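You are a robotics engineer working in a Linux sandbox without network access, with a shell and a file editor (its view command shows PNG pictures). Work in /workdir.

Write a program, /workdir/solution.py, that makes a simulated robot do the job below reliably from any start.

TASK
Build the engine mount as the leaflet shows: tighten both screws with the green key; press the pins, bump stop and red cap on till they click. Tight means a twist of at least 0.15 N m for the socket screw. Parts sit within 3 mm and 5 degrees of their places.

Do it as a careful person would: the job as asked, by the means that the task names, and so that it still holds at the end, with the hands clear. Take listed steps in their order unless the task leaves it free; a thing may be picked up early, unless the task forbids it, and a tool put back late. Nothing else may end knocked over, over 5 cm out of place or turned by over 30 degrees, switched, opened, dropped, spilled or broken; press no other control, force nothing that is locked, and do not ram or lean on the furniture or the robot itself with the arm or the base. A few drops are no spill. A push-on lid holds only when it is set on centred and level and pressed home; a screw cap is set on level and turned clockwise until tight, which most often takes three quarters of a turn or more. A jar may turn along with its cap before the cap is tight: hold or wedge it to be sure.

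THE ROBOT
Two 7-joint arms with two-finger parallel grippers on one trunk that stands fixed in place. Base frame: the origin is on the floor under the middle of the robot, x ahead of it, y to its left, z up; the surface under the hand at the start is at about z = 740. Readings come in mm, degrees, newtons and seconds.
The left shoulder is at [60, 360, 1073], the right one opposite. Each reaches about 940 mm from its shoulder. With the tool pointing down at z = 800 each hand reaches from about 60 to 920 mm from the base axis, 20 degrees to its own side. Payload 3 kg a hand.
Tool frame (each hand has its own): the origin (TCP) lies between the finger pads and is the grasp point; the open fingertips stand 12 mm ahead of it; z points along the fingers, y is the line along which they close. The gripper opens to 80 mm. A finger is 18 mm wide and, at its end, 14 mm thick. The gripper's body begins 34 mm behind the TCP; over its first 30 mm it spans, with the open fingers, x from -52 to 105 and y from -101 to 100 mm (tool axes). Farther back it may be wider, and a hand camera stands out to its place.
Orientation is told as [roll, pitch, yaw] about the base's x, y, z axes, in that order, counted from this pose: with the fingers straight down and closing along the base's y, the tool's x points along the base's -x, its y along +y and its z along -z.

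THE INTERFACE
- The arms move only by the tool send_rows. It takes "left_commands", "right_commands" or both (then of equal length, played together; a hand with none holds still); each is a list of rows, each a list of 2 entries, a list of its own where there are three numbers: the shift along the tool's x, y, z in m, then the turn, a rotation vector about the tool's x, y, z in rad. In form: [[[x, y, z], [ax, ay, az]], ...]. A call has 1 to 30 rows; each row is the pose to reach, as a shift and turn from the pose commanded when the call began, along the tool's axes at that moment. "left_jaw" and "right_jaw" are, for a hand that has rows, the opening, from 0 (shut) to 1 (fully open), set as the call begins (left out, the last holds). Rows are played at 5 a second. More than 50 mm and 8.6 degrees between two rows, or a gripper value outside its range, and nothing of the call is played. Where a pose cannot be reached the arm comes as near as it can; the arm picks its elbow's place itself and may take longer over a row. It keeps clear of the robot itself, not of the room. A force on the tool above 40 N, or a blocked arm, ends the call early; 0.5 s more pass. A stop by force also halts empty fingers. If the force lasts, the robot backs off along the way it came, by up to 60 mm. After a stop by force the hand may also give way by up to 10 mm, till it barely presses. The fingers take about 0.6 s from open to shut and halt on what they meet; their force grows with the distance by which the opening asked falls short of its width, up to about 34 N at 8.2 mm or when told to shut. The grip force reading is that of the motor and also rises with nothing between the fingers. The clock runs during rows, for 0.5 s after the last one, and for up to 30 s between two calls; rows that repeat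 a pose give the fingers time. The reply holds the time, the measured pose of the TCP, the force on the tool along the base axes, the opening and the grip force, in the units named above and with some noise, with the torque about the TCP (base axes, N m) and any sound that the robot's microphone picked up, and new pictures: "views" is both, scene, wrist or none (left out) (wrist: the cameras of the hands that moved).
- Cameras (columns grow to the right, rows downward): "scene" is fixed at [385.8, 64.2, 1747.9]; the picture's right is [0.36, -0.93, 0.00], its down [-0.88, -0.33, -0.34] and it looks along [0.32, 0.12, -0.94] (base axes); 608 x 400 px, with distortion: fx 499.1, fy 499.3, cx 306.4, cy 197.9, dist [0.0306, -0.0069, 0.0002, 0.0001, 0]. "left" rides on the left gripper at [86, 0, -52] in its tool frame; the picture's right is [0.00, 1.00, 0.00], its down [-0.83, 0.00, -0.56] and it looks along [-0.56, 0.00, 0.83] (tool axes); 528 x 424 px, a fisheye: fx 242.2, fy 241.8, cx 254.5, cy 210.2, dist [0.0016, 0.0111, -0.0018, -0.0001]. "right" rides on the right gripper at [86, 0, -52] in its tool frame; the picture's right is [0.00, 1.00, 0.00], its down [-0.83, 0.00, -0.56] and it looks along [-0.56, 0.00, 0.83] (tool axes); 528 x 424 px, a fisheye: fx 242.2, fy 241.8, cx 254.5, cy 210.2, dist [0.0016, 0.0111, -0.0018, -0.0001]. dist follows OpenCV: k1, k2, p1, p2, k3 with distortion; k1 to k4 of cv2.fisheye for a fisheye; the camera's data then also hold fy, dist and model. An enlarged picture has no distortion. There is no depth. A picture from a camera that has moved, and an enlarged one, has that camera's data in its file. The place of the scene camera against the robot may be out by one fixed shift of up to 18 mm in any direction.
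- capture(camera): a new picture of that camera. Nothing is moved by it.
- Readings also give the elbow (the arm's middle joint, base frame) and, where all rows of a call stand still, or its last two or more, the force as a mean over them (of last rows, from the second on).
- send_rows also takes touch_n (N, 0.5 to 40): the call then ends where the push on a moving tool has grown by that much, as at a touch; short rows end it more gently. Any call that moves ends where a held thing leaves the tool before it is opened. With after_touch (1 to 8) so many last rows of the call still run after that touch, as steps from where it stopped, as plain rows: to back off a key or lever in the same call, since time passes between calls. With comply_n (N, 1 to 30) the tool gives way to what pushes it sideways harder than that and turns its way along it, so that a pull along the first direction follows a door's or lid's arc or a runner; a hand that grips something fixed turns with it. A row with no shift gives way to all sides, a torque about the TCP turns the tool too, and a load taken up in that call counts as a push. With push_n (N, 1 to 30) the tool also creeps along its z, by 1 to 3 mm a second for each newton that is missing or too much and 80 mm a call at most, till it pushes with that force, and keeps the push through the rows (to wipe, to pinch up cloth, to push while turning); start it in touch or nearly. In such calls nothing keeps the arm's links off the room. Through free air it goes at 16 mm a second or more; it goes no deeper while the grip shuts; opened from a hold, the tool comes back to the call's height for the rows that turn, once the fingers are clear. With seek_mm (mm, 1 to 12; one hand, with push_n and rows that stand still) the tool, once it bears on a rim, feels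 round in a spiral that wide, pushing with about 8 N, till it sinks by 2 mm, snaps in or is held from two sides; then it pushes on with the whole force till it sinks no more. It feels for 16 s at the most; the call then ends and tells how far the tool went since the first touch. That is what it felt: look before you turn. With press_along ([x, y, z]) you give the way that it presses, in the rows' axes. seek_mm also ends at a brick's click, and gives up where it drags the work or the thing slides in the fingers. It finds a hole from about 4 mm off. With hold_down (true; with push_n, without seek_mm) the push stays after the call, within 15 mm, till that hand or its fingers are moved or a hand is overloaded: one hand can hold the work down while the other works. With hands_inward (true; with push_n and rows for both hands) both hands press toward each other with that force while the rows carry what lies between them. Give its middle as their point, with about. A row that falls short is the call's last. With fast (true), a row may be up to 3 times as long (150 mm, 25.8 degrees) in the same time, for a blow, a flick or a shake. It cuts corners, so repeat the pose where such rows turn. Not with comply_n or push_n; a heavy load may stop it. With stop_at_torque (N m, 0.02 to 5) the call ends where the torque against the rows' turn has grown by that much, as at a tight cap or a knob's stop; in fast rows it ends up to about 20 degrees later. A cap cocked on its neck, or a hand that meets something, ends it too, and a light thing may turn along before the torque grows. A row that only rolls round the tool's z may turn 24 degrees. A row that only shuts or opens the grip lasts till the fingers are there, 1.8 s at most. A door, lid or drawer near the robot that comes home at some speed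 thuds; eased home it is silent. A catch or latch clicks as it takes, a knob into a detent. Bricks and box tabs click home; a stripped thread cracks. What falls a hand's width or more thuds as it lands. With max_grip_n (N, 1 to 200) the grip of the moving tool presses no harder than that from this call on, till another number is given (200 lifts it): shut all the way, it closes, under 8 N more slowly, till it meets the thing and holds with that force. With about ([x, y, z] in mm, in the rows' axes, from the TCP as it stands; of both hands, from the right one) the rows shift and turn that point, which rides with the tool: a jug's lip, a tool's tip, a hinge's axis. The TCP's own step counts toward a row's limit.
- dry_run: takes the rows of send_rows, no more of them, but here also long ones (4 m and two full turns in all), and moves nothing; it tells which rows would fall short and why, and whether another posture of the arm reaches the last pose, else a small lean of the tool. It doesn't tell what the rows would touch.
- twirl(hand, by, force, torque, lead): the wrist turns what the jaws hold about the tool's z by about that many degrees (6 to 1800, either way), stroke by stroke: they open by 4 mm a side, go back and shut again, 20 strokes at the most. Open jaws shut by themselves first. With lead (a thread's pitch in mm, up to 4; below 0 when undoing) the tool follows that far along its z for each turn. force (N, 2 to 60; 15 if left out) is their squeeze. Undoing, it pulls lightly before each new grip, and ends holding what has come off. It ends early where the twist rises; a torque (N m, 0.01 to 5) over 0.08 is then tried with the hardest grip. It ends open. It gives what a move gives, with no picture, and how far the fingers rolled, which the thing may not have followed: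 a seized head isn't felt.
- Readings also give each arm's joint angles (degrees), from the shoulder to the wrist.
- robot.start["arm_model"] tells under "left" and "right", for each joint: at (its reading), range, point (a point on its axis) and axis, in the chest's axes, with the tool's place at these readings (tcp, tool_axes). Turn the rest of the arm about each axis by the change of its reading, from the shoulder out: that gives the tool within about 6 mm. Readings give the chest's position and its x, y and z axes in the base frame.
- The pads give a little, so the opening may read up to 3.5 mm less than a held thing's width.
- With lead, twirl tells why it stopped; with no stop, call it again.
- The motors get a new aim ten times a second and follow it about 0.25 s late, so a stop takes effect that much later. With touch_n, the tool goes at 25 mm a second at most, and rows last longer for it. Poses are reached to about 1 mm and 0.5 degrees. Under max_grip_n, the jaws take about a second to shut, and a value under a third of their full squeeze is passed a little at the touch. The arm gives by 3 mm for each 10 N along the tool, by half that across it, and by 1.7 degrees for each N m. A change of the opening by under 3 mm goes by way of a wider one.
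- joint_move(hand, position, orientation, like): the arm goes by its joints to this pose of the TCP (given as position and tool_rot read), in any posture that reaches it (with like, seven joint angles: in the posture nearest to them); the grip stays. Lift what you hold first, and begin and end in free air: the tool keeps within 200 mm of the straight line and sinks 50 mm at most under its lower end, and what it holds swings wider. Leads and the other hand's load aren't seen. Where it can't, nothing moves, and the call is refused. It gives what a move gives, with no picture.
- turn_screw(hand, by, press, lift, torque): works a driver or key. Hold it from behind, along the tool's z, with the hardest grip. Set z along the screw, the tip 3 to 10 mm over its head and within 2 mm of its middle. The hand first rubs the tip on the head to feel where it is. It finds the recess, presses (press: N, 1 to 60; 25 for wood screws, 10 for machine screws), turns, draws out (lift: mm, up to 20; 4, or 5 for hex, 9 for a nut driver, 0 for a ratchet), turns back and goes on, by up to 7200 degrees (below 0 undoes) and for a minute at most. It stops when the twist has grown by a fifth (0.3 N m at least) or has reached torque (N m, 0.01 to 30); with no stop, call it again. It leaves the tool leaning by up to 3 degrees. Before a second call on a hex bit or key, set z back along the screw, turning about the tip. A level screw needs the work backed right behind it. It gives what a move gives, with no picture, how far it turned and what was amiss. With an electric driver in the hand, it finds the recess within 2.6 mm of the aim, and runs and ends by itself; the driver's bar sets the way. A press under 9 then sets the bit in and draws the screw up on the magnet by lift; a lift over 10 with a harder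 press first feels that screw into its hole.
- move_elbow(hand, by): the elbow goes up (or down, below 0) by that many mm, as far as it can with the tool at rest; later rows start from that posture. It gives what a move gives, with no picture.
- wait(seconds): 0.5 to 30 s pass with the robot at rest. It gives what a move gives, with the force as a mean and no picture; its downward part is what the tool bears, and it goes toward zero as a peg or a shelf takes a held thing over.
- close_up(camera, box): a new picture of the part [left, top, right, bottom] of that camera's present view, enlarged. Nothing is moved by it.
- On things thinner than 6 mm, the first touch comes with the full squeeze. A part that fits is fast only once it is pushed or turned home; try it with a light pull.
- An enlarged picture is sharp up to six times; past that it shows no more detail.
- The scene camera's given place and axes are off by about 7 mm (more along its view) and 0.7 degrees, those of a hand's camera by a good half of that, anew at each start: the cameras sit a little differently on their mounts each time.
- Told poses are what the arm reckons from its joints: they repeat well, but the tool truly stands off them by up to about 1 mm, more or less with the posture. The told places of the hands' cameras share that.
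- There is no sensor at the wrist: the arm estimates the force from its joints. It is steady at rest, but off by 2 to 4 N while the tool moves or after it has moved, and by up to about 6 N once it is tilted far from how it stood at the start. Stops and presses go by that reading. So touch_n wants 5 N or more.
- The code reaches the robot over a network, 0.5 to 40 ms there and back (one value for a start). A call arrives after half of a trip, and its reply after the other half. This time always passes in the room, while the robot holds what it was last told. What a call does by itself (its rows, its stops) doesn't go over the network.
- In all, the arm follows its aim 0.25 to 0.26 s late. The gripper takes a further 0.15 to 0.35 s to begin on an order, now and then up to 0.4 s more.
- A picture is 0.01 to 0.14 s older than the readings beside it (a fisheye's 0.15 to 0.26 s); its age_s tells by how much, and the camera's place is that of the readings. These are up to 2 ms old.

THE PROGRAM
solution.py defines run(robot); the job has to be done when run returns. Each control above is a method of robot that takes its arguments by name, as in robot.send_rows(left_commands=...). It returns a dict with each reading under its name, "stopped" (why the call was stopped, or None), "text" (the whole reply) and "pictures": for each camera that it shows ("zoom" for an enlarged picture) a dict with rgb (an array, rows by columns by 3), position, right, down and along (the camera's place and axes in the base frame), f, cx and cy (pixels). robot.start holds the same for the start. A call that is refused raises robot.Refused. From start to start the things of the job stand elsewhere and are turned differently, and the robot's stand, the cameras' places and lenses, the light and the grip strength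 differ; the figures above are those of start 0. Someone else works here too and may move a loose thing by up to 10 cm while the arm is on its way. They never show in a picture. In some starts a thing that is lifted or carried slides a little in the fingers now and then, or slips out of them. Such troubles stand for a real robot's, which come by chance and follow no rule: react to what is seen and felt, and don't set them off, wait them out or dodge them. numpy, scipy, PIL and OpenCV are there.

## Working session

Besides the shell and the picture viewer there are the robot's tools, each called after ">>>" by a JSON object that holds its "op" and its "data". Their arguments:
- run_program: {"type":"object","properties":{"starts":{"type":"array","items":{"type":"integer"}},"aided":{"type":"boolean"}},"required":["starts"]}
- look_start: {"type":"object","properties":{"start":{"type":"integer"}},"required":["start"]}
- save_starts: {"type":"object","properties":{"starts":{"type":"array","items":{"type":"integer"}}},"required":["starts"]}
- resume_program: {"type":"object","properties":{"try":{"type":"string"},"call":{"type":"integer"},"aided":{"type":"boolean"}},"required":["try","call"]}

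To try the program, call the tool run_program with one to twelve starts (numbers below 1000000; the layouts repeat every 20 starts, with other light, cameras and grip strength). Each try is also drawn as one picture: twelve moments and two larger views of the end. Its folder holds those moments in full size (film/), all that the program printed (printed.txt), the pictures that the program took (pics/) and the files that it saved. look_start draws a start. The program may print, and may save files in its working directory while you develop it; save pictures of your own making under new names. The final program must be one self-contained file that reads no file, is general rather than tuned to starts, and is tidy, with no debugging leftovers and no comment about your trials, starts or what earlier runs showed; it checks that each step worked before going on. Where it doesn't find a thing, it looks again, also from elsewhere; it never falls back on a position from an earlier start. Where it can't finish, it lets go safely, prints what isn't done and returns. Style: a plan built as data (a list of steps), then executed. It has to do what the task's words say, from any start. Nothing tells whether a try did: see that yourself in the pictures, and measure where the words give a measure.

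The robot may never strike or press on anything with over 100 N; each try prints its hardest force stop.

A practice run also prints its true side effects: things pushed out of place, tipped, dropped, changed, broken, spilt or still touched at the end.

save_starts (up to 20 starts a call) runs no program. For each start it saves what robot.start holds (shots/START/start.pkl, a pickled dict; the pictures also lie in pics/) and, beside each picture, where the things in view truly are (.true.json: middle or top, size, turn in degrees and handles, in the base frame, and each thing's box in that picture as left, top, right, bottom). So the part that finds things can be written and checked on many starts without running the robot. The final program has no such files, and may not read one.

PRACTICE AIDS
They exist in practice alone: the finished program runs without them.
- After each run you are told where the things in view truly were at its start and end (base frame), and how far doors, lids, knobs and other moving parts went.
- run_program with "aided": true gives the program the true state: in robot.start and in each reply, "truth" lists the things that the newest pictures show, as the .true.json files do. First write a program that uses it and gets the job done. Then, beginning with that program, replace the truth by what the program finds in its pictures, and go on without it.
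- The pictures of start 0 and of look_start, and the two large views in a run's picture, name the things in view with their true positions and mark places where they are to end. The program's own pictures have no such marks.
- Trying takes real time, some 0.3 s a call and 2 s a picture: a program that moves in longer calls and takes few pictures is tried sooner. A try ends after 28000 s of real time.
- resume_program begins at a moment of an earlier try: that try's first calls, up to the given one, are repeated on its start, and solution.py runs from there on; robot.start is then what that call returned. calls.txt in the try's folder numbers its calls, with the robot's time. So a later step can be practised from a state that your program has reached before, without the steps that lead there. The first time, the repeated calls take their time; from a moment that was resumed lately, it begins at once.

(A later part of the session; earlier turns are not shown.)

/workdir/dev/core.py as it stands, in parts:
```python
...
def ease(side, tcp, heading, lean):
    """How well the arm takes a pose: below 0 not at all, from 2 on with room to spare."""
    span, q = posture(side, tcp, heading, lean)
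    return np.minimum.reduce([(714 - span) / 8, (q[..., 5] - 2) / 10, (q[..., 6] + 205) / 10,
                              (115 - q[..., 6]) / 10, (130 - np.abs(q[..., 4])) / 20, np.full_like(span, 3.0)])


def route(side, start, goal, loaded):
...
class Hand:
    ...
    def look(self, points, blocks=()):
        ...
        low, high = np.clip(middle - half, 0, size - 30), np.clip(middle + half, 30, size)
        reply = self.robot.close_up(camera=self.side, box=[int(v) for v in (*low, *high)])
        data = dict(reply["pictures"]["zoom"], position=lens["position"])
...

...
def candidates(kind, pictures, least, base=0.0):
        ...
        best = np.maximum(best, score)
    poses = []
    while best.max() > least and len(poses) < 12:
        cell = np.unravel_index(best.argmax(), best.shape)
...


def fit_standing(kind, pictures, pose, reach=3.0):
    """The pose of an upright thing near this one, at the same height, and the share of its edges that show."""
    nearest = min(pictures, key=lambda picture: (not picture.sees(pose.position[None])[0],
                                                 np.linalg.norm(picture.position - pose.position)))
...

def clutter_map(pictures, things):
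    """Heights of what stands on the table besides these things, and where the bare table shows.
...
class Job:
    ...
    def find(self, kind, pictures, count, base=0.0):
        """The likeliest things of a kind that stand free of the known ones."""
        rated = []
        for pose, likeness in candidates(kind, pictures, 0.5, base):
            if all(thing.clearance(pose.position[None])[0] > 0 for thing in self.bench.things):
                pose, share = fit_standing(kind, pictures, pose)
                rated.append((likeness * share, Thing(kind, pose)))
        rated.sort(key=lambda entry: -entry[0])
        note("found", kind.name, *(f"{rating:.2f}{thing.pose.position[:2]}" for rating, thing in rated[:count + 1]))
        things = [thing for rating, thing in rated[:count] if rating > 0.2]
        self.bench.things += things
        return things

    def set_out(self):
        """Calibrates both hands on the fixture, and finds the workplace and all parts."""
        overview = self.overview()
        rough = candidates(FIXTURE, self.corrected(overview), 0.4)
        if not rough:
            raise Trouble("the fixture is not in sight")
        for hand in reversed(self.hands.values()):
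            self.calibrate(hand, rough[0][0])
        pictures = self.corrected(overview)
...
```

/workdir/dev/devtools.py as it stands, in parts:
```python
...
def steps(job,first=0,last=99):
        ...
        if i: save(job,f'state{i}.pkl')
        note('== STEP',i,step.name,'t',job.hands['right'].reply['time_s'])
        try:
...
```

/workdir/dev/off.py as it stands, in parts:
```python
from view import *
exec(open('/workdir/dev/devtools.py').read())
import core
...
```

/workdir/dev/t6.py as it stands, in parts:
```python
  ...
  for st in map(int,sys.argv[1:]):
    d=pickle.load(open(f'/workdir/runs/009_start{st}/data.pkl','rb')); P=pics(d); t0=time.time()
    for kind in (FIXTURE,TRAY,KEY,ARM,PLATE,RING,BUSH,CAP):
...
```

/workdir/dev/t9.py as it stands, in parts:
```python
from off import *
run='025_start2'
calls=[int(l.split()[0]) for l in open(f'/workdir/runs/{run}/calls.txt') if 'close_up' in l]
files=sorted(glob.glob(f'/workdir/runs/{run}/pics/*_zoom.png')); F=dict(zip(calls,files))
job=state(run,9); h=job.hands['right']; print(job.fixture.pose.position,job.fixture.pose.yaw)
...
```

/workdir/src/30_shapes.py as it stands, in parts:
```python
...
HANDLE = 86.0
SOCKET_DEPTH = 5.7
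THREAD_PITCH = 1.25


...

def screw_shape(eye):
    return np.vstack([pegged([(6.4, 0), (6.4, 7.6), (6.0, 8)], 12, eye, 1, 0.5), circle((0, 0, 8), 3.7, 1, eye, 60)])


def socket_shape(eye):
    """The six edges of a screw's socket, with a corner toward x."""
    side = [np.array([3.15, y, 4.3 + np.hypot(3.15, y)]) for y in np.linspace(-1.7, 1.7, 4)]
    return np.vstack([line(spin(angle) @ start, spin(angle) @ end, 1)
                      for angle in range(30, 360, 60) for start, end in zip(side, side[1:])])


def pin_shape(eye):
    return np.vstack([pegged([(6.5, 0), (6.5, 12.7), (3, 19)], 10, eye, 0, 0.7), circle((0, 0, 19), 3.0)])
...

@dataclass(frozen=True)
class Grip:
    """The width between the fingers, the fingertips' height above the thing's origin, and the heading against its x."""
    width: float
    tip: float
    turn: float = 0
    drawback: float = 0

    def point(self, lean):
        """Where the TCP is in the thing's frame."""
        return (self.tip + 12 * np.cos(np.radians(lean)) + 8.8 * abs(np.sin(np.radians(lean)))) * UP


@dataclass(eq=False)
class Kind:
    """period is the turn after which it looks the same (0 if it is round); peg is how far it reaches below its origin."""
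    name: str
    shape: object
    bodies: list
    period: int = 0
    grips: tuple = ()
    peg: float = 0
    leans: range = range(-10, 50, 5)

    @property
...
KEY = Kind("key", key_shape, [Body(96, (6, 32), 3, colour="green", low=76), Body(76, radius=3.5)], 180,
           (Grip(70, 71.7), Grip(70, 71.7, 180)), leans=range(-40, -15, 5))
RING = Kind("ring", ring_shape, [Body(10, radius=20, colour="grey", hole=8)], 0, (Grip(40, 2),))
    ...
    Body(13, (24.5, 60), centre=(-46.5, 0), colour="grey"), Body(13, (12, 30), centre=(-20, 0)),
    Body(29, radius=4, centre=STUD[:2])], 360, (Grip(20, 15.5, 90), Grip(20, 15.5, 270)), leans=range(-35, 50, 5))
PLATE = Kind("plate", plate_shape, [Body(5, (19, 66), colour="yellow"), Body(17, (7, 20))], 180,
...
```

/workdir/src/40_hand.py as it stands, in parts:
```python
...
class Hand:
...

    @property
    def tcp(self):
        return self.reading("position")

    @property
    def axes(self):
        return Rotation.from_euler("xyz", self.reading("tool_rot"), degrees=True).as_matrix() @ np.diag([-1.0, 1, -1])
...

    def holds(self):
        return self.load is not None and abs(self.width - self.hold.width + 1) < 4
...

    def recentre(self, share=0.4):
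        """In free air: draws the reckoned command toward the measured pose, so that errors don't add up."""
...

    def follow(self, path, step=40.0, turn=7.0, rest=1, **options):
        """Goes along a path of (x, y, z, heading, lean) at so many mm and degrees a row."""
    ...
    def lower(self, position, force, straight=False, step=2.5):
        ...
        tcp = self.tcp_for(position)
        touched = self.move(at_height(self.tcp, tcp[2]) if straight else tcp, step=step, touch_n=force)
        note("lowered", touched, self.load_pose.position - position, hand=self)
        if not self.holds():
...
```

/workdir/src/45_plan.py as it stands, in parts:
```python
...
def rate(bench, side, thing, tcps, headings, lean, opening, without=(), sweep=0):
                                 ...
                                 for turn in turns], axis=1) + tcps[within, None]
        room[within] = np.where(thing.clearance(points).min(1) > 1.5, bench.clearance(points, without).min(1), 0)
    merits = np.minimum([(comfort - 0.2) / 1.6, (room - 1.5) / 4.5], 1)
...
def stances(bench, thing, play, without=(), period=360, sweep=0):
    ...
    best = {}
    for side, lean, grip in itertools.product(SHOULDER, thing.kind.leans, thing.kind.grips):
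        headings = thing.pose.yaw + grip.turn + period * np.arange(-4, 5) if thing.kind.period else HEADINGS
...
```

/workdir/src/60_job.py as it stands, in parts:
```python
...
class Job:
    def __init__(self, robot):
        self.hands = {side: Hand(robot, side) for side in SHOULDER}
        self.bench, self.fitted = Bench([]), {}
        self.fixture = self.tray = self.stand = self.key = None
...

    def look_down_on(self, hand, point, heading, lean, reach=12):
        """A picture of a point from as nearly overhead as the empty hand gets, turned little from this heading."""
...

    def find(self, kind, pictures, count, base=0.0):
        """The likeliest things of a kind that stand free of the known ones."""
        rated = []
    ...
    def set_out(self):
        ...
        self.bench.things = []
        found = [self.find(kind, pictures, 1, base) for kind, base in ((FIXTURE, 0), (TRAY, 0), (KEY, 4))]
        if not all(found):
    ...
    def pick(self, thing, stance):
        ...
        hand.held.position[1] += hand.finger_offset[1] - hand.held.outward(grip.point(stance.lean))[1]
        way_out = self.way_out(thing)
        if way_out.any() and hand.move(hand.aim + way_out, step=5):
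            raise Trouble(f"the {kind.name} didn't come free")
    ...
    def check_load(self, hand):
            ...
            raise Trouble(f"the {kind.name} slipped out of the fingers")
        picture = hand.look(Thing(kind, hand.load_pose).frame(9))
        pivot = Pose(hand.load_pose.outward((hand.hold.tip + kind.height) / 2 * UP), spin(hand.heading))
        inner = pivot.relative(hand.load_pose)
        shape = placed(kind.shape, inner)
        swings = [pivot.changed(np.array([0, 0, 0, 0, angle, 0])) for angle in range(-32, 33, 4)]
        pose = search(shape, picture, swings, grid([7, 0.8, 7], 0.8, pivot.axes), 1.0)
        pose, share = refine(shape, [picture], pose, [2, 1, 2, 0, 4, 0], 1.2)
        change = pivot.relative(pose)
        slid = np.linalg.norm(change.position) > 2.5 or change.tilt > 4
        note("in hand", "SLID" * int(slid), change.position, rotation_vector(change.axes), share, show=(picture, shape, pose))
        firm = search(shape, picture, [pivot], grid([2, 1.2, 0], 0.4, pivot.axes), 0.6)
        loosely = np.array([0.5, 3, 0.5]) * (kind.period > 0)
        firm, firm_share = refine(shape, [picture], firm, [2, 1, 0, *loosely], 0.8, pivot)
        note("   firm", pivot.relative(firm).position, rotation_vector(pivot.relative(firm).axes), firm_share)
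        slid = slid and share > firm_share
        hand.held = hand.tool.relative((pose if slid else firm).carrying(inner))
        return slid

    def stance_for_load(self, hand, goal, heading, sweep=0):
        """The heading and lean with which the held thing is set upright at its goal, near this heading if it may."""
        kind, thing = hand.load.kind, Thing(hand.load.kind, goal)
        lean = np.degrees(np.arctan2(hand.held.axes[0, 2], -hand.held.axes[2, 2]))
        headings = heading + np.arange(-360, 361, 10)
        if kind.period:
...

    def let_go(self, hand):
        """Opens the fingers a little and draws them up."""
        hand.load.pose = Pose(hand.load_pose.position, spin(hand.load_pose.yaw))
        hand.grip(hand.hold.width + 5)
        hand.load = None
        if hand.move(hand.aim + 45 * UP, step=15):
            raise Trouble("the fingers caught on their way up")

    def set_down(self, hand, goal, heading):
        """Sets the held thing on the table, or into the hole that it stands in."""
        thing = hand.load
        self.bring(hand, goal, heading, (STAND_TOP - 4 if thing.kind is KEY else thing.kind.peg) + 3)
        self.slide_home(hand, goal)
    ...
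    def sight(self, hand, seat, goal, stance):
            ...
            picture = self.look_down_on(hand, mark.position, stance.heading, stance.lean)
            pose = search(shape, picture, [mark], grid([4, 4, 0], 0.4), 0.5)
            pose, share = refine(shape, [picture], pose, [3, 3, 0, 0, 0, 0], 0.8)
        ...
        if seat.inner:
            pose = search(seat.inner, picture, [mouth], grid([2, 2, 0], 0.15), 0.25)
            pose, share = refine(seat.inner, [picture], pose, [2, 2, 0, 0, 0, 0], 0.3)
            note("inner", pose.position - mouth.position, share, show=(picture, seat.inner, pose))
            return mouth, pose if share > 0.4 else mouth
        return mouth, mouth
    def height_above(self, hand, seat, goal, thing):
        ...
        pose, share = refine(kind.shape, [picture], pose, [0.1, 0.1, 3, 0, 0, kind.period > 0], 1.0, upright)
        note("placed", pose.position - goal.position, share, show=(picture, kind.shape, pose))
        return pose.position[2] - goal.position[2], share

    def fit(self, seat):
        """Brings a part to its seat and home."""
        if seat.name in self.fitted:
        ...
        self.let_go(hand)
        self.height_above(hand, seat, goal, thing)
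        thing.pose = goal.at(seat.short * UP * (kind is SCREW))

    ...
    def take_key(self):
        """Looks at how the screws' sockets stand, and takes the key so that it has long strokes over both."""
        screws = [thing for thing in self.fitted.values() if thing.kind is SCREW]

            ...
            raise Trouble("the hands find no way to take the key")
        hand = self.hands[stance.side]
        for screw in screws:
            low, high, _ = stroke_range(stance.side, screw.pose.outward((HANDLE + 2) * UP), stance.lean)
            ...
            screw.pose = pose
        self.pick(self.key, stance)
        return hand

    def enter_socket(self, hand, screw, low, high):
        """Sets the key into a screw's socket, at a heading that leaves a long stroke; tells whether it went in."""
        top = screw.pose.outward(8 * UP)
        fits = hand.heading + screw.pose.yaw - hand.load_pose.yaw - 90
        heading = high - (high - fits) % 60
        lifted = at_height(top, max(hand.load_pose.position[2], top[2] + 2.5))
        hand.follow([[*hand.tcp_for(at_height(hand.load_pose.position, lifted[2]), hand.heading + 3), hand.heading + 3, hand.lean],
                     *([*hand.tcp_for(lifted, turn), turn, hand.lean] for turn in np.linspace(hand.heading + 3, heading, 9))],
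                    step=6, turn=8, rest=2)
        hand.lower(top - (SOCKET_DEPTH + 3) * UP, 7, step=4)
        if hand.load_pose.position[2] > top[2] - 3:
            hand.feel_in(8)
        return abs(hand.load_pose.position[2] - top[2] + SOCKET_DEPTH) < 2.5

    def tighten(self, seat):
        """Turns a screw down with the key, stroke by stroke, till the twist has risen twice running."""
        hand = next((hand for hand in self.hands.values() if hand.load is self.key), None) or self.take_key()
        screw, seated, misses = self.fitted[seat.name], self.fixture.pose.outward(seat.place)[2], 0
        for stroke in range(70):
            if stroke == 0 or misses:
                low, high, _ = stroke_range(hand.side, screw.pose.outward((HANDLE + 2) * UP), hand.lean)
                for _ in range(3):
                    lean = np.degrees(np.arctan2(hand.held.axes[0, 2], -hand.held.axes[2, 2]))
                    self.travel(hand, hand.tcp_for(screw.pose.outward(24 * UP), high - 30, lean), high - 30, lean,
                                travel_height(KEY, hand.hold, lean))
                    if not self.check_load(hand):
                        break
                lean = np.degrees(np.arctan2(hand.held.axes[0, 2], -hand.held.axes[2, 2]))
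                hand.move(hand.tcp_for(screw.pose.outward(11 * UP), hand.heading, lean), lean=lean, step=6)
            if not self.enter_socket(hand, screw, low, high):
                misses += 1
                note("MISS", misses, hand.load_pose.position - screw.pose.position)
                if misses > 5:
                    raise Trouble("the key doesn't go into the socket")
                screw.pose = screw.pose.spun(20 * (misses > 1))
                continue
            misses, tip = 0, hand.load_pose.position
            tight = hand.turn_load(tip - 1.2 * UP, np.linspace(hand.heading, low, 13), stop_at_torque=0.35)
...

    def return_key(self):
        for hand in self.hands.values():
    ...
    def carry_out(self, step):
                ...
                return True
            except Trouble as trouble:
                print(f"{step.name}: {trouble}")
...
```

```bash
cd /workdir && cp -r src bak/src_b && python3 - <<'E'
import re
def sub(path, old, new, count=1):
    s=open(path).read(); assert s.count(old)>=1, (path, old); 
    assert count!=1 or s.count(old)==1, (path, old, s.count(old))
    open(path,'w').write(s.replace(old,new))
open('/workdir/dev/ed.py','w').write('''def sub(path, old, new, count=1):
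    path='/workdir/src/'+path if not path.startswith('/') else path
    s=open(path).read(); assert s.count(old)==count, (path, old, s.count(old))
    open(path,'w').write(s.replace(old,new))
def between(path, start, end, new):
    path='/workdir/src/'+path if not path.startswith('/') else path
    s=open(path).read(); assert s.count(start)==1,(start,s.count(start)); i=s.index(start); j=s.index(end,i+1) if end else len(s)
    open(path,'w').write(s[:i]+new+s[j:])
''')
E
cat > tmp/e.py <<'E'
import sys; sys.path.insert(0,'/workdir/dev')
from ed import *
sub('10_geometry.py','''    span, q = posture(side, tcp, heading, lean)
    return np.minimum.reduce([(714 - span) / 8, (q[..., 5] - 2) / 10, (q[..., 6] + 205) / 10,
                              (115 - q[..., 6]) / 10, (130 - np.abs(q[..., 4])) / 20, np.full_like(span, 3.0)])''',
'''    span, q = posture(side, tcp, heading, lean)
    roll = q[..., 0] + 180 - (heading if side == "right" else 360 - heading)
    elbow_out = np.minimum.reduce([(roll + 222) / 10, (lean - 10) / 10 + 0 * roll, np.full_like(span, 0.9)])
    return np.minimum.reduce([(714 - span) / 8, (q[..., 5] - 2) / 10, np.maximum((q[..., 6] + 205) / 10, elbow_out),
                              (115 - q[..., 6]) / 10, (130 - np.abs(q[..., 4])) / 20, np.full_like(span, 3.0)])''')
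between('50_survey.py','    poses = []\n    while best.max()','def fit_standing','''    while best.max() > least:
        cell = np.unravel_index(best.argmax(), best.shape)
        yield Pose(CELLS[cell] + base * UP, spin(wrap(best_yaw[cell], kind.period or 360))), best[cell]
        best[np.linalg.norm(CELLS - CELLS[cell], axis=-1) < max(kind.radius, 15)] = 0


''')
between('50_survey.py','    nearest = min(pictures','def clutter_map','''    pictures = sorted(pictures, key=lambda picture: (not picture.sees(pose.position[None])[0],
                                                     np.linalg.norm(picture.position - pose.position)))
    turns = np.arange(-4.5, 5, 1.5) if kind.period else (0,)
    step = max(0.6, pixel_size(pictures[0], pose.position))
    pose = search(kind.shape, pictures[0], [pose.spun(turn) for turn in turns], grid([reach, reach, 0], step), 1.3 * step)
    return refine(kind.shape, pictures[:None if kind.period else 2], pose, [3, 3, 0, 0, 0, 3 if kind.period else 0], 2 * step)


''')
between('60_job.py','        rated = []\n','    def set_out','''        rated = []
        free = ((pose, likeness) for pose, likeness in candidates(kind, pictures, 0.35, base)
                if all(thing.clearance(pose.position[None])[0] > 0 for thing in self.bench.things))
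        for pose, likeness in itertools.islice(free, 60):
            pose, share = fit_standing(kind, pictures, pose)
            rated = sorted([*rated, (np.sqrt(likeness) * share, Thing(kind, pose))], key=lambda entry: -entry[0])
            if len(rated) >= count and rated[count - 1][0] > 0.8 * np.sqrt(likeness):
                break
        note("found", kind.name, len(rated), *(f"{rating:.2f}{thing.pose.position[:2]}" for rating, thing in rated[:count + 1]))
        things = [thing for rating, thing in rated[:count] if rating > 0.25]
        self.bench.things += things
        return things

''')
sub('60_job.py','''        rough = candidates(FIXTURE, self.corrected(overview), 0.4)
        if not rough:''','''        rough, _ = next(candidates(FIXTURE, self.corrected(overview), 0.4), (None, 0))
        if rough is None:''')
sub('60_job.py','self.calibrate(hand, rough[0][0])','self.calibrate(hand, rough)')
E
python3 tmp/e.py && ./build.sh && cat > dev/t10.py <<'E'
from off import *
import core,time
from t6 import pics
def pics_of(run,calls_wanted,job):
    calls=[int(l.split()[0]) for l in open(f'/workdir/runs/{run}/calls.txt') if 'close_up' in l]
    files=sorted(glob.glob(f'/workdir/runs/{run}/pics/*_zoom.png')); F=dict(zip(calls,files)); out=[]
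    for i,c in enumerate(calls_wanted):
        h=job.hands['left' if i<3 else 'right']; p=load(F[c],h.mount); p.table_tint=h.table_tint; out.append(p)
    return out
def test(P,tag):
    job=object.__new__(Job); job.bench=Bench([]); out=[]
    core.note=lambda *a,**k: out.append(f'{a[1][:4]}({a[2]}) '+' '.join(x[:4] for x in a[3:]))
    t0=time.time()
    for kind,n,b in ((FIXTURE,1,0),(TRAY,1,0),(KEY,1,4),(ARM,1,0),(PLATE,1,0),(RING,4,0),(BUSH,2,0),(CAP,1,0)): job.find(kind,P,n,b)
    print(tag,' | '.join(out),round(time.time()-t0))
for run,cs in (('025_start2',(3,5,7,10,12,14)),('025_start9',(3,5,7,10,12,14))):
    test(pics_of(run,cs,state(run,1)),run)
for st in range(10): test(pics(pickle.load(open(f'/workdir/runs/009_start{st}/data.pkl','rb'))),st)
E
cd dev; python3 t10.py
```

```text
1618 solution.py
025_start2 fixt(1) 0.86 | tray(1) 0.77 | key(2) 0.51 0.11 | cast(2) 0.68 0.15 | plat(2) 0.71 0.14 | ring(5) 0.86 0.83 0.78 0.67 0.09 | bush(60) 0.45 0.33 0.15 | cap(1) 0.88 9
025_start9 fixt(1) 0.71 | tray(1) 0.84 | key(2) 0.56 0.09 | cast(1) 0.93 | plat(2) 0.78 0.18 | ring(4) 0.84 0.84 0.83 0.79 | bush(32) 0.39 0.36 0.14 | cap(1) 0.90 8
0 fixt(1) 0.74 | tray(1) 0.76 | key(3) 0.38 0.13 | cast(2) 0.76 0.15 | plat(2) 0.72 0.18 | ring(5) 0.87 0.76 0.68 0.59 0.14 | bush(14) 0.68 0.54 0.14 | cap(1) 0.87 12
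1 fixt(1) 0.72 | tray(1) 0.83 | key(3) 0.50 0.11 | cast(2) 0.72 0.14 | plat(1) 0.81 | ring(36) 0.74 0.60 0.56 0.52 0.30 | bush(60) 0.43 0.37 0.15 | cap(1) 0.89 14
2 fixt(1) 0.86 | tray(1) 0.84 | key(3) 0.50 0.13 | cast(2) 0.63 0.18 | plat(1) 0.76 | ring(5) 0.86 0.78 0.75 0.66 0.10 | bush(60) 0.48 0.38 0.14 | cap(1) 0.88 13
3 fixt(1) 0.65 | tray(1) 0.87 | key(2) 0.51 0.06 | cast(2) 0.64 0.12 | plat(1) 0.81 | ring(11) 0.80 0.77 0.75 0.55 0.11 | bush(39) 0.57 0.35 0.14 | cap(2) 0.75 0.40 12
4 fixt(1) 0.81 | tray(1) 0.84 | key(2) 0.54 0.12 | cast(2) 0.63 0.17 | plat(2) 0.67 0.11 | ring(4) 0.83 0.78 0.76 0.73 | bush(33) 0.52 0.45 0.17 | cap(3) 0.74 0.38 12
5 fixt(1) 0.83 | tray(8) 0.56 0.55 | key(2) 0.45 0.06 | cast(2) 0.70 0.13 | plat(2) 0.67 0.10 | ring(18) 0.69 0.54 0.51 0.48 0.15 | bush(28) 0.49 0.39 0.15 | cap(4) 0.50 0.25 13
6 fixt(1) 0.40 | tray(6) 0.59 0.52 | key(2) 0.32 0.08 | cast(2) 0.69 0.09 | plat(2) 0.52 0.17 | ring(17) 0.78 0.70 0.60 0.50 0.12 | bush(29) 0.61 0.53 0.14 | cap(6) 0.57 0.35 13
7 fixt(1) 0.87 | tray(1) 0.82 | key(2) 0.52 0.08 | cast(2) 0.75 0.15 | plat(2) 0.63 0.10 | ring(5) 0.82 0.79 0.72 0.64 0.07 | bush(33) 0.57 0.35 0.17 | cap(1) 0.88 13
8 fixt(1) 0.87 | tray(1) 0.83 | key(2) 0.53 0.09 | cast(1) 0.81 | plat(2) 0.61 0.11 | ring(7) 0.85 0.85 0.78 0.57 0.16 | bush(19) 0.67 0.54 0.30 | cap(2) 0.80 0.31 13
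9 fixt(1) 0.54 | tray(1) 0.78 | key(2) 0.52 0.08 | cast(2) 0.75 0.12 | plat(2) 0.57 0.15 | ring(5) 0.85 0.82 0.78 0.69 0.03 | bush(33) 0.40 0.40 0.13 | cap(2) 0.78 0.41 13
```

```bash
cd /workdir && cat > tmp/e.py <<'E'
import sys; sys.path.insert(0,'/workdir/dev')
from ed import *
# shapes
between('30_shapes.py','def screw_shape','def pin_shape','''def screw_shape(eye):
    return np.vstack([pegged([(6.4, 0), (6.4, 7.6), (6.0, 8)], 12, eye, 1, 0.5), circle((0, 0, 7.8), 6.2, 0, eye, 60),
                      circle((0, 0, 8), 3.7, 1, eye, 60)])


def head_shape(eye):
    edges = screw_shape(eye)
    return edges[edges[:, 2] >= 0]


''')
between('30_shapes.py','@dataclass(frozen=True)\nclass Grip','@dataclass(eq=False)\nclass Kind','''@dataclass(frozen=True)
class Grip:
    """A way to hold a thing, in its frame.

    width is the gap between the fingers, tip the height of their ends, turn the hand's heading and place the TCP's.
    """
    width: float
    tip: float
    turn: float = 0
    drawback: float = 0
    place: tuple = (0, 0)
    leans: range = range(-10, 50, 5)

    def point(self, lean):
        """Where the TCP is."""
        return at_height(self.place, self.tip + 12 * np.cos(np.radians(lean)) + 8.8 * abs(np.sin(np.radians(lean))))


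''')
sub('30_shapes.py','    peg: float = 0\n    leans: range = range(-10, 50, 5)\n','    peg: float = 0\n')
sub('30_shapes.py','(Grip(70, 71.7), Grip(70, 71.7, 180)), leans=range(-40, -15, 5))','tuple(Grip(70, 71.7, turn, leans=range(-40, -15, 5)) for turn in (0, 180)))')
sub('30_shapes.py','''360, (Grip(20, 15.5, 90), Grip(20, 15.5, 270)), leans=range(-35, 50, 5))''','''360, (
    *(Grip(20, 15.5, turn, leans=range(-10, 40, 5)) for turn in (90, 270)),
    # Round an eye the hand reaches farther; one fingertip rests on the deck, so that the arm can't sag.
    *(Grip(44, 13.1, 45 * way, 0.35, (-4.6, -49.6 * way), range(20, 40, 5)) for way in (1, -1))))''')
sub('30_shapes.py','SOCKET_DEPTH = 5.7\nTHREAD_PITCH = 1.25\n','SOCKET_DEPTH = 6.7\n')
# pictures
sub('50_survey.py','def clutter_map','''def socket_turn(picture, top):
    """The bearing of a corner of the hexagon socket at this place, from the directions of the edges in it."""
    offsets = grid([3.6, 3.6, 0], 0.08).reshape(91, 91, 3)
    by_y, by_x = np.gradient(cv2.GaussianBlur(picture.sample(picture.project(top + offsets)).mean(-1), (0, 0), 1.3))
    slopes = (by_x + 1j * by_y)[np.linalg.norm(offsets, axis=-1) < 3.3]
    return np.angle(-(np.abs(slopes) ** 2 * np.exp(6j * np.angle(slopes))).sum(), deg=True) / 6


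def clutter_map''')
# planner
sub('45_plan.py','room[within] = np.where(thing.clearance(points).min(1) > 1.5, bench.clearance(points, without).min(1), 0)','room[within] = bench.clearance(points, without).min(1)')
sub('45_plan.py','''    for side, lean, grip in itertools.product(SHOULDER, thing.kind.leans, thing.kind.grips):''','''    for side, grip, lean in ((side, grip, lean) for side in SHOULDER for grip in thing.kind.grips for lean in grip.leans):''')
# hand
between('40_hand.py','    def recentre','    def follow','''    def recentre(self):
        """In free air: draws the reckoned command toward the measured pose, so that errors don't add up."""
        share = np.clip(np.linalg.norm(self.tcp - self.aim) / 2, 0.4, 1)
        self.aim = self.aim + share * (self.tcp - self.aim)
        self.aim_axes = self.aim_axes @ turned(share * rotation_vector(self.aim_axes.T @ self.axes))

''')
sub('40_hand.py','''    def holds(self):''','''    @property
    def upright_lean(self):
        """The lean at which the held thing is upright."""
        return np.degrees(np.arctan2(self.held.axes[0, 2], -self.held.axes[2, 2]))

    def holds(self):''')
sub('40_hand.py','''        touched = self.move(at_height(self.tcp, tcp[2]) if straight else tcp, step=step, touch_n=force)
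''','''        path = [at_height(self.tcp, tcp[2])] if straight else [at_height(tcp, self.aim[2]), tcp]
        touched = self.follow([[*point, self.heading, self.lean] for point in path], step, touch_n=force)
''')
# job
sub('60_job.py','''    def find(self, kind, pictures, count, base=0.0):
        """The likeliest things of a kind that stand free of the known ones."""''','''    def find(self, kind, pictures, count, base=0.0, bearing_one_of=None):
        """The likeliest things of a kind that stand free of the known ones, and under one of these points if any."""''')
sub('60_job.py','''                if all(thing.clearance(pose.position[None])[0] > 0 for thing in self.bench.things))''','''                if all(thing.clearance(pose.position[None])[0] > 0 for thing in self.bench.things)
                and (bearing_one_of is None or Thing(kind, pose).clearance(bearing_one_of).min() <= 0))''')
sub('60_job.py','''        found = [self.find(kind, pictures, 1, base) for kind, base in ((FIXTURE, 0), (TRAY, 0), (KEY, 4))]''','''        stops = np.reshape([pose.position - UP for pose, _ in candidates(STOP, pictures, 0.35, 16)], (-1, 3))
        found = [self.find(FIXTURE, pictures, 1), len(stops) and self.find(TRAY, pictures, 1, 0, stops),
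                 self.find(KEY, pictures, 1, 4)]''')
sub('60_job.py','''        way_out = self.way_out(thing)
''','''        note("reference", show=(hand.look(Thing(kind, hand.load_pose).frame(9)), kind.shape, hand.load_pose), state=hand)
        way_out = self.way_out(thing)
''')
between('60_job.py','        picture = hand.look(Thing(kind, hand.load_pose).frame(9))\n        pivot','    def stance_for_load','''        picture = hand.look(Thing(kind, hand.load_pose).frame(9))
        pivot = Pose(hand.load_pose.outward([*hand.hold.place, (hand.hold.tip + kind.height) / 2]), spin(hand.heading))
        inner = pivot.relative(hand.load_pose)
        shape = placed(kind.shape, inner)
        turns = np.arange(-3, 3.1, 0.75) if kind is ARM else (0,)
        firm = search(shape, picture, [pivot.spun(turn) for turn in turns], grid([2, 1.2, 0], 0.4, pivot.axes), 0.6)
        loosely = np.array([0.5, 3, 1]) * (kind.period > 0)
        firm, firm_share = refine(shape, [picture], firm, [2, 1, 0, *loosely], 0.8, pivot)
        swings = [Pose(pivot.position, firm.axes).changed(np.array([0, 0, 0, 0, angle, 0])) for angle in range(-32, 33, 4)]
        pose = search(shape, picture, swings, grid([7, 0.8, 7], 0.8, pivot.axes), 1.0)
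        pose, share = refine(shape, [picture], pose, [2, 1, 2, loosely[0], 4, loosely[2]], 1.2)
        change = pivot.relative(pose)
        slid = (np.linalg.norm(change.position) > 2.5 or change.tilt > 4) and share > firm_share + 0.2
        note("in hand", "SLID" * int(slid), change.position, rotation_vector(change.axes), share, show=(picture, shape, pose), state=hand)
        note("   firm", pivot.relative(firm).position, rotation_vector(pivot.relative(firm).axes), firm_share)
        hand.held = hand.tool.relative((pose if slid else firm).carrying(inner))
        return slid

''')
sub('60_job.py','''        lean = np.degrees(np.arctan2(hand.held.axes[0, 2], -hand.held.axes[2, 2]))
        headings = heading + np.arange''','''        lean, headings = hand.upright_lean, heading + np.arange''')
between('60_job.py','    def let_go','    def set_down','''    def let_go(self, hand):
        """Opens the fingers as far as there is room, and draws them up."""
        hand.load.pose = Pose(hand.load_pose.position, spin(hand.load_pose.yaw))
        roomy = [opening for opening in hand.hold.width + np.array([8, 11, 14])
                 if self.bench.clearance(hand.tool.outward(hand_points(opening)), [hand.load]).min() > 1.5]
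        hand.grip(max(roomy, default=hand.hold.width + 5))
        note("let go", hand=hand)
        hand.load = None
        if hand.move(hand.aim + 45 * UP, step=6):
            raise Trouble("the fingers caught on their way up")

''')
sub('60_job.py','''            pose = search(shape, picture, [mark], grid([4, 4, 0], 0.4), 0.5)''','''            pose = search(shape, picture, [mark], grid([7, 7, 0], 0.4), 0.5)''')
sub('60_job.py','''look_down_on(self, hand, point, heading, lean, reach=12)''','''look_down_on(self, hand, point, heading, lean, reach=14)''')
sub('60_job.py','''            pose = search(seat.inner, picture, [mouth], grid([2, 2, 0], 0.15), 0.25)''','''            pose = search(seat.inner, picture, [goal], grid([1.5, 1.5, 0], 0.15), 0.25)''')
sub('60_job.py','''            note("inner", pose.position - mouth.position, share, show=(picture, seat.inner, pose))
            return mouth, pose if share > 0.4 else mouth''','''            note("inner", pose.position - goal.position, share, show=(picture, seat.inner, pose))
            return mouth, pose if share > 0.4 else goal''')
sub('60_job.py','''        note("placed", pose.position - goal.position, share, show=(picture, kind.shape, pose))
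''','''        note("placed", pose.position - goal.position, share, show=(picture, kind.shape, pose))
        if kind.period:
            level, level_share = fit_standing(kind, [picture], goal, 5)
            note("  level", level.position - goal.position, level.yaw - goal.yaw, level_share)
''')
sub('60_job.py','''        self.height_above(hand, seat, goal, thing)
''','''        if not kind.peg:
            self.height_above(hand, seat, goal, thing)
''')
between('60_job.py','        """Looks at how the screws','        screws = [','''        """Takes the key so that it has long strokes over both screws."""
''')
between('60_job.py','        hand = self.hands[stance.side]\n        for screw in screws:','    def return_key','''        self.pick(self.key, stance)
        return self.hands[stance.side]

    def aim_key(self, hand, screw, heading):
        """Brings the key over a screw, and measures how it lies in the fingers and how the socket stands."""
        for _ in range(3):
            lean = hand.upright_lean
            tcp = hand.tcp_for(screw.pose.outward(24 * UP), heading, lean)
            near = np.linalg.norm((hand.tcp - tcp)[:2]) < 100
            self.travel(hand, tcp, heading, lean, tcp[2] if near else travel_height(KEY, hand.hold, lean))
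            if not self.check_load(hand):
                break
        picture = hand.look(screw.frame(5))
        pose = search(head_shape, picture, [screw.pose], grid([3, 3, 0], 0.3), 0.4)
        pose, share = refine(head_shape, [picture], pose, [2, 2, 0, 0, 0, 0], 0.6)
        note("socket", pose.position, pose.position - screw.pose.position, share, wrap(socket_turn(picture, pose.outward(8 * UP)) - screw.pose.yaw, 60), show=(picture, head_shape, pose))
        if share < 0.3:
            raise Trouble("the screw's head doesn't show")
        screw.pose = Pose(pose.position, spin(socket_turn(picture, pose.outward(8 * UP))))
        lean = hand.upright_lean
        hand.move(hand.tcp_for(screw.pose.outward(12 * UP), hand.heading, lean), lean=lean, step=6)

    def enter_socket(self, hand, screw, high, feel):
        """Sets the key into a screw's socket, at a heading that leaves a long stroke; tells whether it went in."""
        top, eased = screw.pose.outward(8 * UP), hand.heading + 3
        heading = high - (high - hand.heading - screw.pose.yaw + hand.load_pose.yaw + 90) % 60
        hand.follow([[*hand.tcp_for(at_height(hand.load_pose.position, top[2] + 3), eased), eased, hand.lean],
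                     *([*hand.tcp_for(top + 3 * UP, turn), turn, hand.lean] for turn in np.linspace(eased, heading, 9))],
                    step=6, turn=8, rest=2)
        hand.recentre()
        hand.lower(top - (SOCKET_DEPTH + 2) * UP, 7, step=4)
        if feel and hand.load_pose.position[2] > top[2] - SOCKET_DEPTH / 2:
            hand.feel_in(8)
        return abs(hand.load_pose.position[2] - top[2] + SOCKET_DEPTH) < 2

    def tighten(self, seat):
        """Turns a screw down with the key, stroke by stroke, till the twist has risen twice running."""
        hand = next((hand for hand in self.hands.values() if hand.load is self.key), None) or self.take_key()
        screw, seated, misses = self.fitted[seat.name], self.fixture.pose.outward(seat.place)[2], 0
        low, high, _ = stroke_range(hand.side, screw.pose.outward((HANDLE + 2) * UP), hand.lean)
        for stroke in range(70):
            if stroke == 0 or misses:
                self.aim_key(hand, screw, high - 30 if stroke == 0 else hand.heading)
            if not self.enter_socket(hand, screw, high, feel=misses > 1):
                misses += 1
                note("MISS", misses, hand.load_pose.position - screw.pose.position)
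                if misses > 5:
                    raise Trouble("the key doesn't go into the socket")
                continue
            misses, tip = 0, hand.load_pose.position
            axis = at_height(screw.pose.position, tip[2])
            tight = hand.turn_load(axis - 1.2 * UP, np.linspace(hand.heading, low, 13), stop_at_torque=0.35)
            tip = hand.load_pose.position
            note("stroke", stroke, tight, tip - axis, tip[2], hand.heading, hand.reading("moment"))
            screw.pose = Pose(at_height(axis, tip[2] + SOCKET_DEPTH - 8), spin(hand.load_pose.yaw + 96))
            if tight and hand.turn_load(tip - UP, hand.heading - np.arange(2, 25, 2), turn=2, stop_at_torque=0.4):
                note("tight", screw.pose.position[2] - seated, hand=hand)
                if screw.pose.position[2] > seated + 2.5:
                    raise Trouble("the screw jams before it is seated")
                hand.turn_load(tip, [hand.heading + 4])
                hand.move(hand.aim + 15 * UP, step=5)
                return
        raise Trouble("the screw doesn't come tight")

''')
sub('60_job.py','''        self.hands = {side: Hand(robot, side) for side in SHOULDER}
''','''        self.robot, self.hands = robot, {side: Hand(robot, side) for side in SHOULDER}
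''')
sub('60_job.py','except Trouble as trouble:','except (Trouble, self.robot.Refused) as trouble:')
sub('60_job.py','contextlib.suppress(Trouble)','contextlib.suppress(Trouble, self.robot.Refused)')
# devtools
between('/workdir/dev/devtools.py','LOG=[]','KINDS=','''SHOWN=[0]; NCALL=[0]; NPIC=[0]; TRUTH=[None]
def fmt(a):
    if isinstance(a,(float,np.floating)): return f'{a:.2f}'
    if isinstance(a,Stance): return f'<{a.side[0]} c{a.heading:.0f} t{a.lean} w{a.grip.width} tip{a.grip.tip} turn{a.grip.turn} {a.worth:.2f}>'
    return str(a)
def flat(p): return (p.position,p.axes)
TRUE_NAME={'ring':'ring','bush':'bush','cast arm':'mount arm','plate':'plate','screw':'screw','pin':'pin','bump stop':'bump','cap':'cap','key':'key'}
def middle(kind,pose): return pose.outward([-24.5*(kind is ARM),0,(kind.height-kind.peg)/2])
def note(*a,show=None,hand=None,text=False,bench=None,state=None):
    s=' '.join(fmt(x) for x in a)
    if show is not None:
        SHOWN[0]+=1; p=show[0]; s+=f' #{SHOWN[0]}'
        rec=dict(n=SHOWN[0],tag=a[0],pic=NPIC[0]-1,call=NCALL[0],data={k:v for k,v in p.data.items() if k!='rgb'},cam=(p.position,p.axes),blocks=[(flat(b[0]),b[1],b[2]) for b in p.blocks],
                 tint=p.table_tint,pose=flat(show[2]),edges=show[2].outward(visible_edges(show[1],p,show[2])[:,:3]).astype(np.float32),truth=TRUTH[0])
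        if state is not None:
            h=state; k=h.load.kind; rec.update(kind=k.name,tool=flat(h.tool),held=flat(h.held),grip=k.grips.index(h.hold),heading=h.heading,lean=h.lean,width=h.width,side=h.side,finger_offset=h.finger_offset)
            m=middle(k,h.load_pose); T=[t for t in TRUTH[0] or [] if TRUE_NAME[k.name] in t['name'] and 'centre' in t]
            if T:
                t=min(T,key=lambda t:np.linalg.norm(t['centre']-m)); s+=f" TRUE {(t['centre']-m)@spin(h.heading)} tilt {t.get('tilt')} vs {h.load_pose.tilt:.0f}"
        pickle.dump(rec,open('looks.pkl','ab'))
    if hand is not None:
        L=hand.reply; extra={k:v for k,v in L.items() if k not in('text','pictures','time_s','truth','chest position','chest axes','stopped') and not k.startswith(('left_','right_')) and v and 'allow' not in k}
        s+=f" | p={hand.tcp} F={hand.force} M={hand.reading('moment')} w={hand.width} q={np.round(hand.reading('joint angles')).astype(int)} "+' '.join(f'{k[:30]}: {str(v)[:(400 if text else 40)]}' for k,v in extra.items())
    if bench is not None:
        im=np.dstack([np.clip(bench.clutter*2,0,255),bench.bare*90,np.max([t.clearance(CELLS)<=0 for t in bench.things],axis=0)*255]).astype(np.uint8)
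        SHOWN[0]+=1; cv2.imwrite(f'v{SHOWN[0]:03d}_map.png',im[::-1,::-1])
    open('log.txt','a').write(f'[{NCALL[0]}] '+s+'\\n')
class Counted:
    def __init__(s,r): s.r=r; s.start=r.start; s.Refused=r.Refused
    def __getattr__(s,n):
        f=getattr(s.r,n)
        def g(**k):
            NCALL[0]+=1; r=f(**k)
            if n=='close_up': NPIC[0]+=1; TRUTH[0]=things(r) if r.get('truth') else None
            for key in r:
                if ('sound' in key or 'hear' in key) and r[key]: note('SOUND',key,r[key])
            st=r.get('stopped')
            if st and not any(w in st for w in ('as much as was asked','bears again','amount asked')): note('STOP',st)
            return r
        return g
''')
sub('/workdir/dev/devtools.py',"note('== STEP',i,step.name,'t',job.hands['right'].reply['time_s'])","note('== STEP',i,step.name,'t',max(h.reply['time_s'] for h in job.hands.values()),'cpu',round(time.process_time()),time.strftime('%H:%M:%S'))")
E
python3 tmp/e.py && ./build.sh dev/full.py && cat > dev/t11.py <<'E'
from off import *
for k in KINDS.values():
    for g in k.grips:
        t=Thing(k,Pose(np.zeros(3)))
        print(k.name,g.width,g.tip,g.turn,[f'{l}:'+'/'.join(f"{t.clearance(Pose(g.point(l),tool_axes(g.turn,l)).outward(hand_points(g.width+p))).min():.1f}" for p in (5,14)) for l in g.leans[::2]])
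E
cd dev && python3 t11.py && python3 t7.py 0 6 11 12 14 15 18 19 2 9 5
```

```text
1750 solution.py
key 70 71.7 0 ['-40:2.5/7.0', '-30:2.5/7.0', '-20:2.5/7.0']
key 70 71.7 180 ['-40:2.5/7.0', '-30:2.5/7.0', '-20:2.5/7.0']
ring 40 2 0 ['-10:2.6/7.1', '0:2.5/7.0', '10:2.6/7.1', '20:2.5/7.0', '30:2.6/7.0', '40:2.5/7.0']
bush 28 14 0 ['-10:2.5/7.0', '0:2.5/7.0', '10:2.5/7.0', '20:2.5/7.0', '30:2.6/7.1', '40:2.5/7.0']
bush 28 22 0 ['-10:2.5/7.0', '0:2.5/7.0', '10:2.5/7.0', '20:2.5/7.0', '30:2.6/7.1', '40:2.5/7.0']
cast arm 20 15.5 90 ['-10:2.5/7.0', '0:2.5/7.0', '10:2.5/7.0', '20:2.5/7.0', '30:2.5/7.0']
cast arm 20 15.5 270 ['-10:2.5/7.0', '0:2.5/7.0', '10:2.5/7.0', '20:2.5/7.0', '30:2.5/7.0']
cast arm 44 13.1 45 ['20:0.3/0.3', '30:0.3/0.3']
cast arm 44 13.1 -45 ['20:0.3/0.3', '30:0.3/0.3']
plate 40 7 0 ['-10:2.5/6.0', '0:2.5/6.0', '10:2.5/6.0', '20:2.5/6.0', '30:2.5/6.0', '40:2.5/6.0']
plate 14 7 90 ['-10:2.5/6.0', '0:2.5/6.0', '10:2.5/6.0', '20:2.5/6.0', '30:2.5/6.0', '40:2.5/6.0']
plate 40 7 180 ['-10:2.5/6.0', '0:2.5/6.0', '10:2.5/6.0', '20:2.5/6.0', '30:2.5/6.0', '40:2.5/6.0']
plate 14 7 270 ['-10:2.5/6.0', '0:2.5/6.0', '10:2.5/6.0', '20:2.5/6.0', '30:2.5/6.0', '40:2.5/6.0']
screw 13 1.8 0 ['-10:2.7/7.2', '0:2.5/7.0', '10:2.7/7.2', '20:2.5/7.0', '30:2.6/7.1', '40:2.6/7.0']
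pin 13 3 0 ['-10:2.5/7.0', '0:2.5/7.0', '10:2.5/7.0', '20:2.5/7.0', '30:2.6/7.1', '40:2.6/7.0']
bump stop 26 2 0 ['-10:2.5/7.0', '0:2.5/7.0', '10:2.5/7.0', '20:2.5/7.0', '30:2.6/7.1', '40:2.5/7.0']
cap 15 6 0 ['-10:2.5/7.0', '0:2.5/7.0', '10:2.5/7.0', '20:2.5/7.0', '30:2.6/7.1', '40:2.5/7.0']
cap 15 11 0 ['-10:2.5/7.0', '0:2.5/7.0', '10:2.5/7.0', '20:2.5/7.0', '30:2.6/7.1', '40:2.5/7.0']
0 foot[818.  40.] arm[621. -12.] bestplace lc-45t20/0.52 bestpick lc98t-5/1.00 direct 0.50 lc98t35/1.00 lc270t35/0.33 0
6 foot[818. -10.] arm[614. 141.] bestplace lc-45t20/0.52 bestpick lc259t25/1.00 direct 0.47 lc124t20/1.00 lc-45t20/0.52 0
11 foot[818. -10.] arm[635.  23.] bestplace lc-45t20/0.52 bestpick lc248t15/1.00 direct 0.47 lc113t20/1.00 lc-45t20/0.52 0
12 foot[818. -10.] arm[670.  -9.] bestplace lc-45t20/0.52 bestpick lc182t-5/1.00 direct 0.47 lc47t20/1.00 lc-45t20/0.52 0
14 foot[868. -60.] arm[ 698. -120.] bestplace rc405t20/0.52 bestpick lc-18t10/1.00 direct 0.47 rc297t20/1.00 rc405t20/0.52 0
15 foot[818. -10.] arm[689. -35.] bestplace lc-45t20/0.52 bestpick lc53t-10/1.00 direct 0.26 rc368t20/0.42 rc405t20/0.52 STOP 0.44 [638. -30.] lc53t20/1.00 lc53t20/1.00 0
18 foot[818. -10.] arm[683.  57.] bestplace lc-45t20/0.52 bestpick lc93t-10/1.00 direct 0.38 rc408t20/0.52 rc405t20/0.52 STOP 0.47 [626.  42.] lc93t20/1.00 lc153t20/1.00 0
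19 foot[818.  40.] arm[674.  94.] bestplace lc-45t20/0.52 bestpick lc177t0/1.00 direct 0.47 lc42t20/0.99 lc-45t20/0.52 0
2 foot[ 818. -160.] arm[ 623. -115.] bestplace rc315t20/1.00 bestpick lc-3t-10/1.00 direct 1.25 rc177t0/1.00 rc270t0/0.98 0
9 foot[818. -60.] arm[646. -54.] bestplace rc90t30/0.61 bestpick lc95t-10/1.00 direct 0.87 rc95t30/1.00 rc90t30/0.61 0
5 foot[ 818. -110.] arm[645. -72.] bestplace rc90t25/0.98 bestpick lc237t10/1.00 direct 1.38 rc237t20/1.00 rc90t20/0.98 0
```

```bash
cd /workdir && cat > dev/t12.py <<'E'
from t7 import *
import core
core.note=lambda *a,**k: None
class Dry(Job):
    def __init__(s,st):
        s.bench,F=bench_of(st); s.fitted={}; s.fixture,s.tray,s.stand,s.key=s.bench.things[:4]; s.out=[]; s.hands={}
    def carry(s,t):
        s.out.append(f'MOVE {t.thing.kind.name}{t.thing.pose.position[:2].round()}->{t.goal.position[:2].round()} {t.worth:.2f}'); t.thing.pose=t.goal
    def fit(s,seat):
        kind,goal=seat.kind,s.fixture.pose.at(seat.place)
        places=stances(s.bench,Thing(kind,goal.at(seat.short*UP)),2.5,period=kind.period,sweep=THREAD_SWEEP*(kind is SCREW))
        t=s.choose(kind,goal,places); s.fitted[seat.name]=t.thing; t.thing.pose=goal.at(seat.short*UP*(kind is SCREW))
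        w=min(t.pick.worth,t.place.worth)
        if w<.5 or kind is ARM: s.out.append(f'{seat.name} {fm(t.pick)}>{fm(t.place)} w{t.pick.grip.width}')
    def pick(s,thing,st): 
        s.out.append('key '+fm(st)+str([np.round(stroke_range(st.side,s.fitted[f'screw {i}'].pose.outward(88*UP),st.lean),1) for i in (1,2)])); s.hands[st.side]=None
for st in map(int,sys.argv[1:]):
    j=Dry(st); t0=time.time()
    for step in PLAN[1:]:
        try:
            if step.action is Job.fit: j.fit(*step.arguments)
            elif step.action is Job.make_room: j.make_room()
            elif step.name=='tighten screw 1': j.take_key()
        except Trouble as e: j.out.append(f'FAIL {step.name}: {e}')
    print(st,f'{time.time()-t0:.0f}s',' | '.join(j.out),flush=True)
E
cd dev && (python3 t12.py 0 1 2 3 4 5 6 7 8 9 > ../tmp/p0.txt 2>&1 & python3 t12.py 10 11 12 13 14 15 16 17 18 19 > ../tmp/p1.txt 2>&1; wait); cat ../tmp/p0.txt ../tmp/p1.txt | sed 's/array//g; s/  */ /g'
```

```text
0 9s cast arm lc98t35/1.00>lc270t35/0.33 w20 | screw 2 rc110t45/0.88>rc90t45/0.33 w13 | key rc180t-35/0.56[([177. , 246. , 0.7]), ([144. , 267. , 1.2])] | bump stop lc-40t30/0.76>lc-40t30/0.42 w26
1 22s bush 2 rc390t40/0.16>rc60t40/0.99 w28 | cast arm rc90t20/1.00>rc90t20/0.99 w20 | key rc180t-25/0.96[([126. , 261. , 2.4]), ([117. , 252. , 2.1])]
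2 9s bush 1 rc390t40/0.31>rc310t40/0.99 w28 | cast arm rc177t0/1.00>rc270t0/0.98 w20 | key rc180t-25/0.96[([126. , 261. , 2.4]), ([117. , 252. , 2.1])]
3 9s MOVE bush[713. 327.]->[ 638. -138.] 1.39 | cast arm rc331t30/0.99>rc90t30/0.61 w20 | screw 1 rc260t45/0.88>rc90t45/0.49 w13 | key rc180t-35/0.26[([141. , 270. , 0.9]), ([117. , 252. , 0.8])]
4 10s MOVE bush[863. 43.]->[ 686. -210.] 1.13 | cast arm rc277t20/1.00>rc90t20/0.99 w20 | FAIL fit the upper ring 2: the hands find no way to bring a ring to its seat | key rc180t-25/0.96[([126. , 261. , 2.4]), ([117. , 252. , 2.1])]
5 9s cast arm rc237t20/1.00>rc90t20/0.98 w20 | key rc180t-25/0.96[([135. , 270. , 1.7]), ([123. , 258. , 2.2])] | FAIL press on the cap: the hands find no way to bring a cap to its seat
6 9s cast arm lc124t20/1.00>lc-45t20/0.51 w44 | key rc180t-25/0.98[([168. , 246. , 0.9]), ([135. , 270. , 1.3])]
7 13s MOVE bush[859. 187.]->[ 674. -174.] 1.39 | MOVE cap[753. -46.]->[ 662. -162.] 1.08 | cast arm rc84t20/0.97>rc90t20/0.98 w20 | MOVE ring[891. 70.]->[ 698. -114.] 0.25 | key rc180t-25/0.96[([135. , 270. , 1.7]), ([123. , 258. , 2.2])]
8 10s cast arm rc78t20/0.98>rc90t20/0.98 w20 | key rc180t-25/0.96[([135. , 270. , 1.7]), ([123. , 258. , 2.2])]
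9 11s cast arm rc95t30/1.00>rc90t30/0.61 w20 | screw 1 rc260t45/0.88>rc90t45/0.49 w13 | key rc180t-35/0.26[([141. , 270. , 0.9]), ([117. , 252. , 0.8])]
10 11s MOVE bush[849. 164.]->[ 686. -150.] 1.39 | cast arm rc205t20/1.00>rc90t20/0.98 w20 | key rc180t-25/0.96[([135. , 270. , 1.7]), ([123. , 258. , 2.2])]
11 9s cast arm lc113t20/1.00>lc-45t20/0.51 w44 | key rc180t-25/0.98[([168. , 246. , 0.9]), ([135. , 270. , 1.3])]
12 9s cast arm lc47t20/1.00>lc-45t20/0.51 w44 | key rc180t-25/0.98[([168. , 246. , 0.9]), ([135. , 270. , 1.3])] | MOVE cap[914. 204.]->[638. -30.] 0.92
13 10s MOVE bush[812. 245.]->[ 686. -150.] 1.39 | cast arm rc266t30/1.00>rc315t30/0.97 w44 | upper ring 1 lc-20t40/0.46>lc0t40/0.95 w40 | MOVE ring[651. 263.]->[ 686. -150.] 1.37 | key rc180t-25/0.96[([135. , 270. , 1.7]), ([123. , 258. , 2.2])]
14 7s lower ring 1 rc80t45/0.98>rc360t45/0.32 w40 | lower ring 2 rc400t40/0.46>rc60t40/0.82 w40 | cast arm rc297t20/1.00>rc405t20/0.51 w44 | upper ring 1 lc40t40/0.98>lc-20t40/0.46 w40 | MOVE ring[913. 201.]->[ 734. -102.] 0.85 | screw 1 rc70t40/0.88>rc410t40/0.26 w13 | screw 2 rc70t30/0.88>rc380t30/0.26 w13 | key rc180t-35/0.68[([168. , 237. , 0.8]), ([141. , 255. , 0.9])] | bump stop rc280t25/0.98>rc320t25/0.49 w26
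15 9s cast arm rc368t20/0.42>rc405t20/0.51 w44 | key rc180t-25/0.98[([168. , 246. , 0.9]), ([135. , 270. , 1.3])]
16 9s cast arm rc170t20/1.00>rc90t20/0.98 w20 | upper ring 1 lc-10t40/0.39>lc0t40/0.95 w40 | upper ring 2 rc410t40/0.46>rc70t40/0.98 w40 | key rc180t-25/0.96[([135. , 270. , 1.7]), ([123. , 258. , 2.2])]
17 8s cast arm rc90t20/0.99>rc90t20/0.98 w20 | FAIL fit the upper ring 2: the hands find no way to bring a ring to its seat | key rc180t-25/0.96[([135. , 270. , 1.7]), ([123. , 258. , 2.2])]
18 10s FAIL fit the bush 2: the hands find no way to bring a bush to its seat | cast arm rc408t20/0.52>rc405t20/0.52 w44 | key rc180t-25/0.98[([168. , 246. , 0.9]), ([135. , 270. , 1.3])]
19 10s FAIL fit the bush 2: the hands find no way to bring a bush to its seat | cast arm lc42t20/0.99>lc-45t20/0.51 w44 | screw 2 rc110t45/0.88>rc90t45/0.33 w13 | key rc180t-35/0.56[([177. , 246. , 0.7]), ([144. , 267. , 1.2])] | bump stop lc-40t30/0.76>lc-40t30/0.42 w26
```

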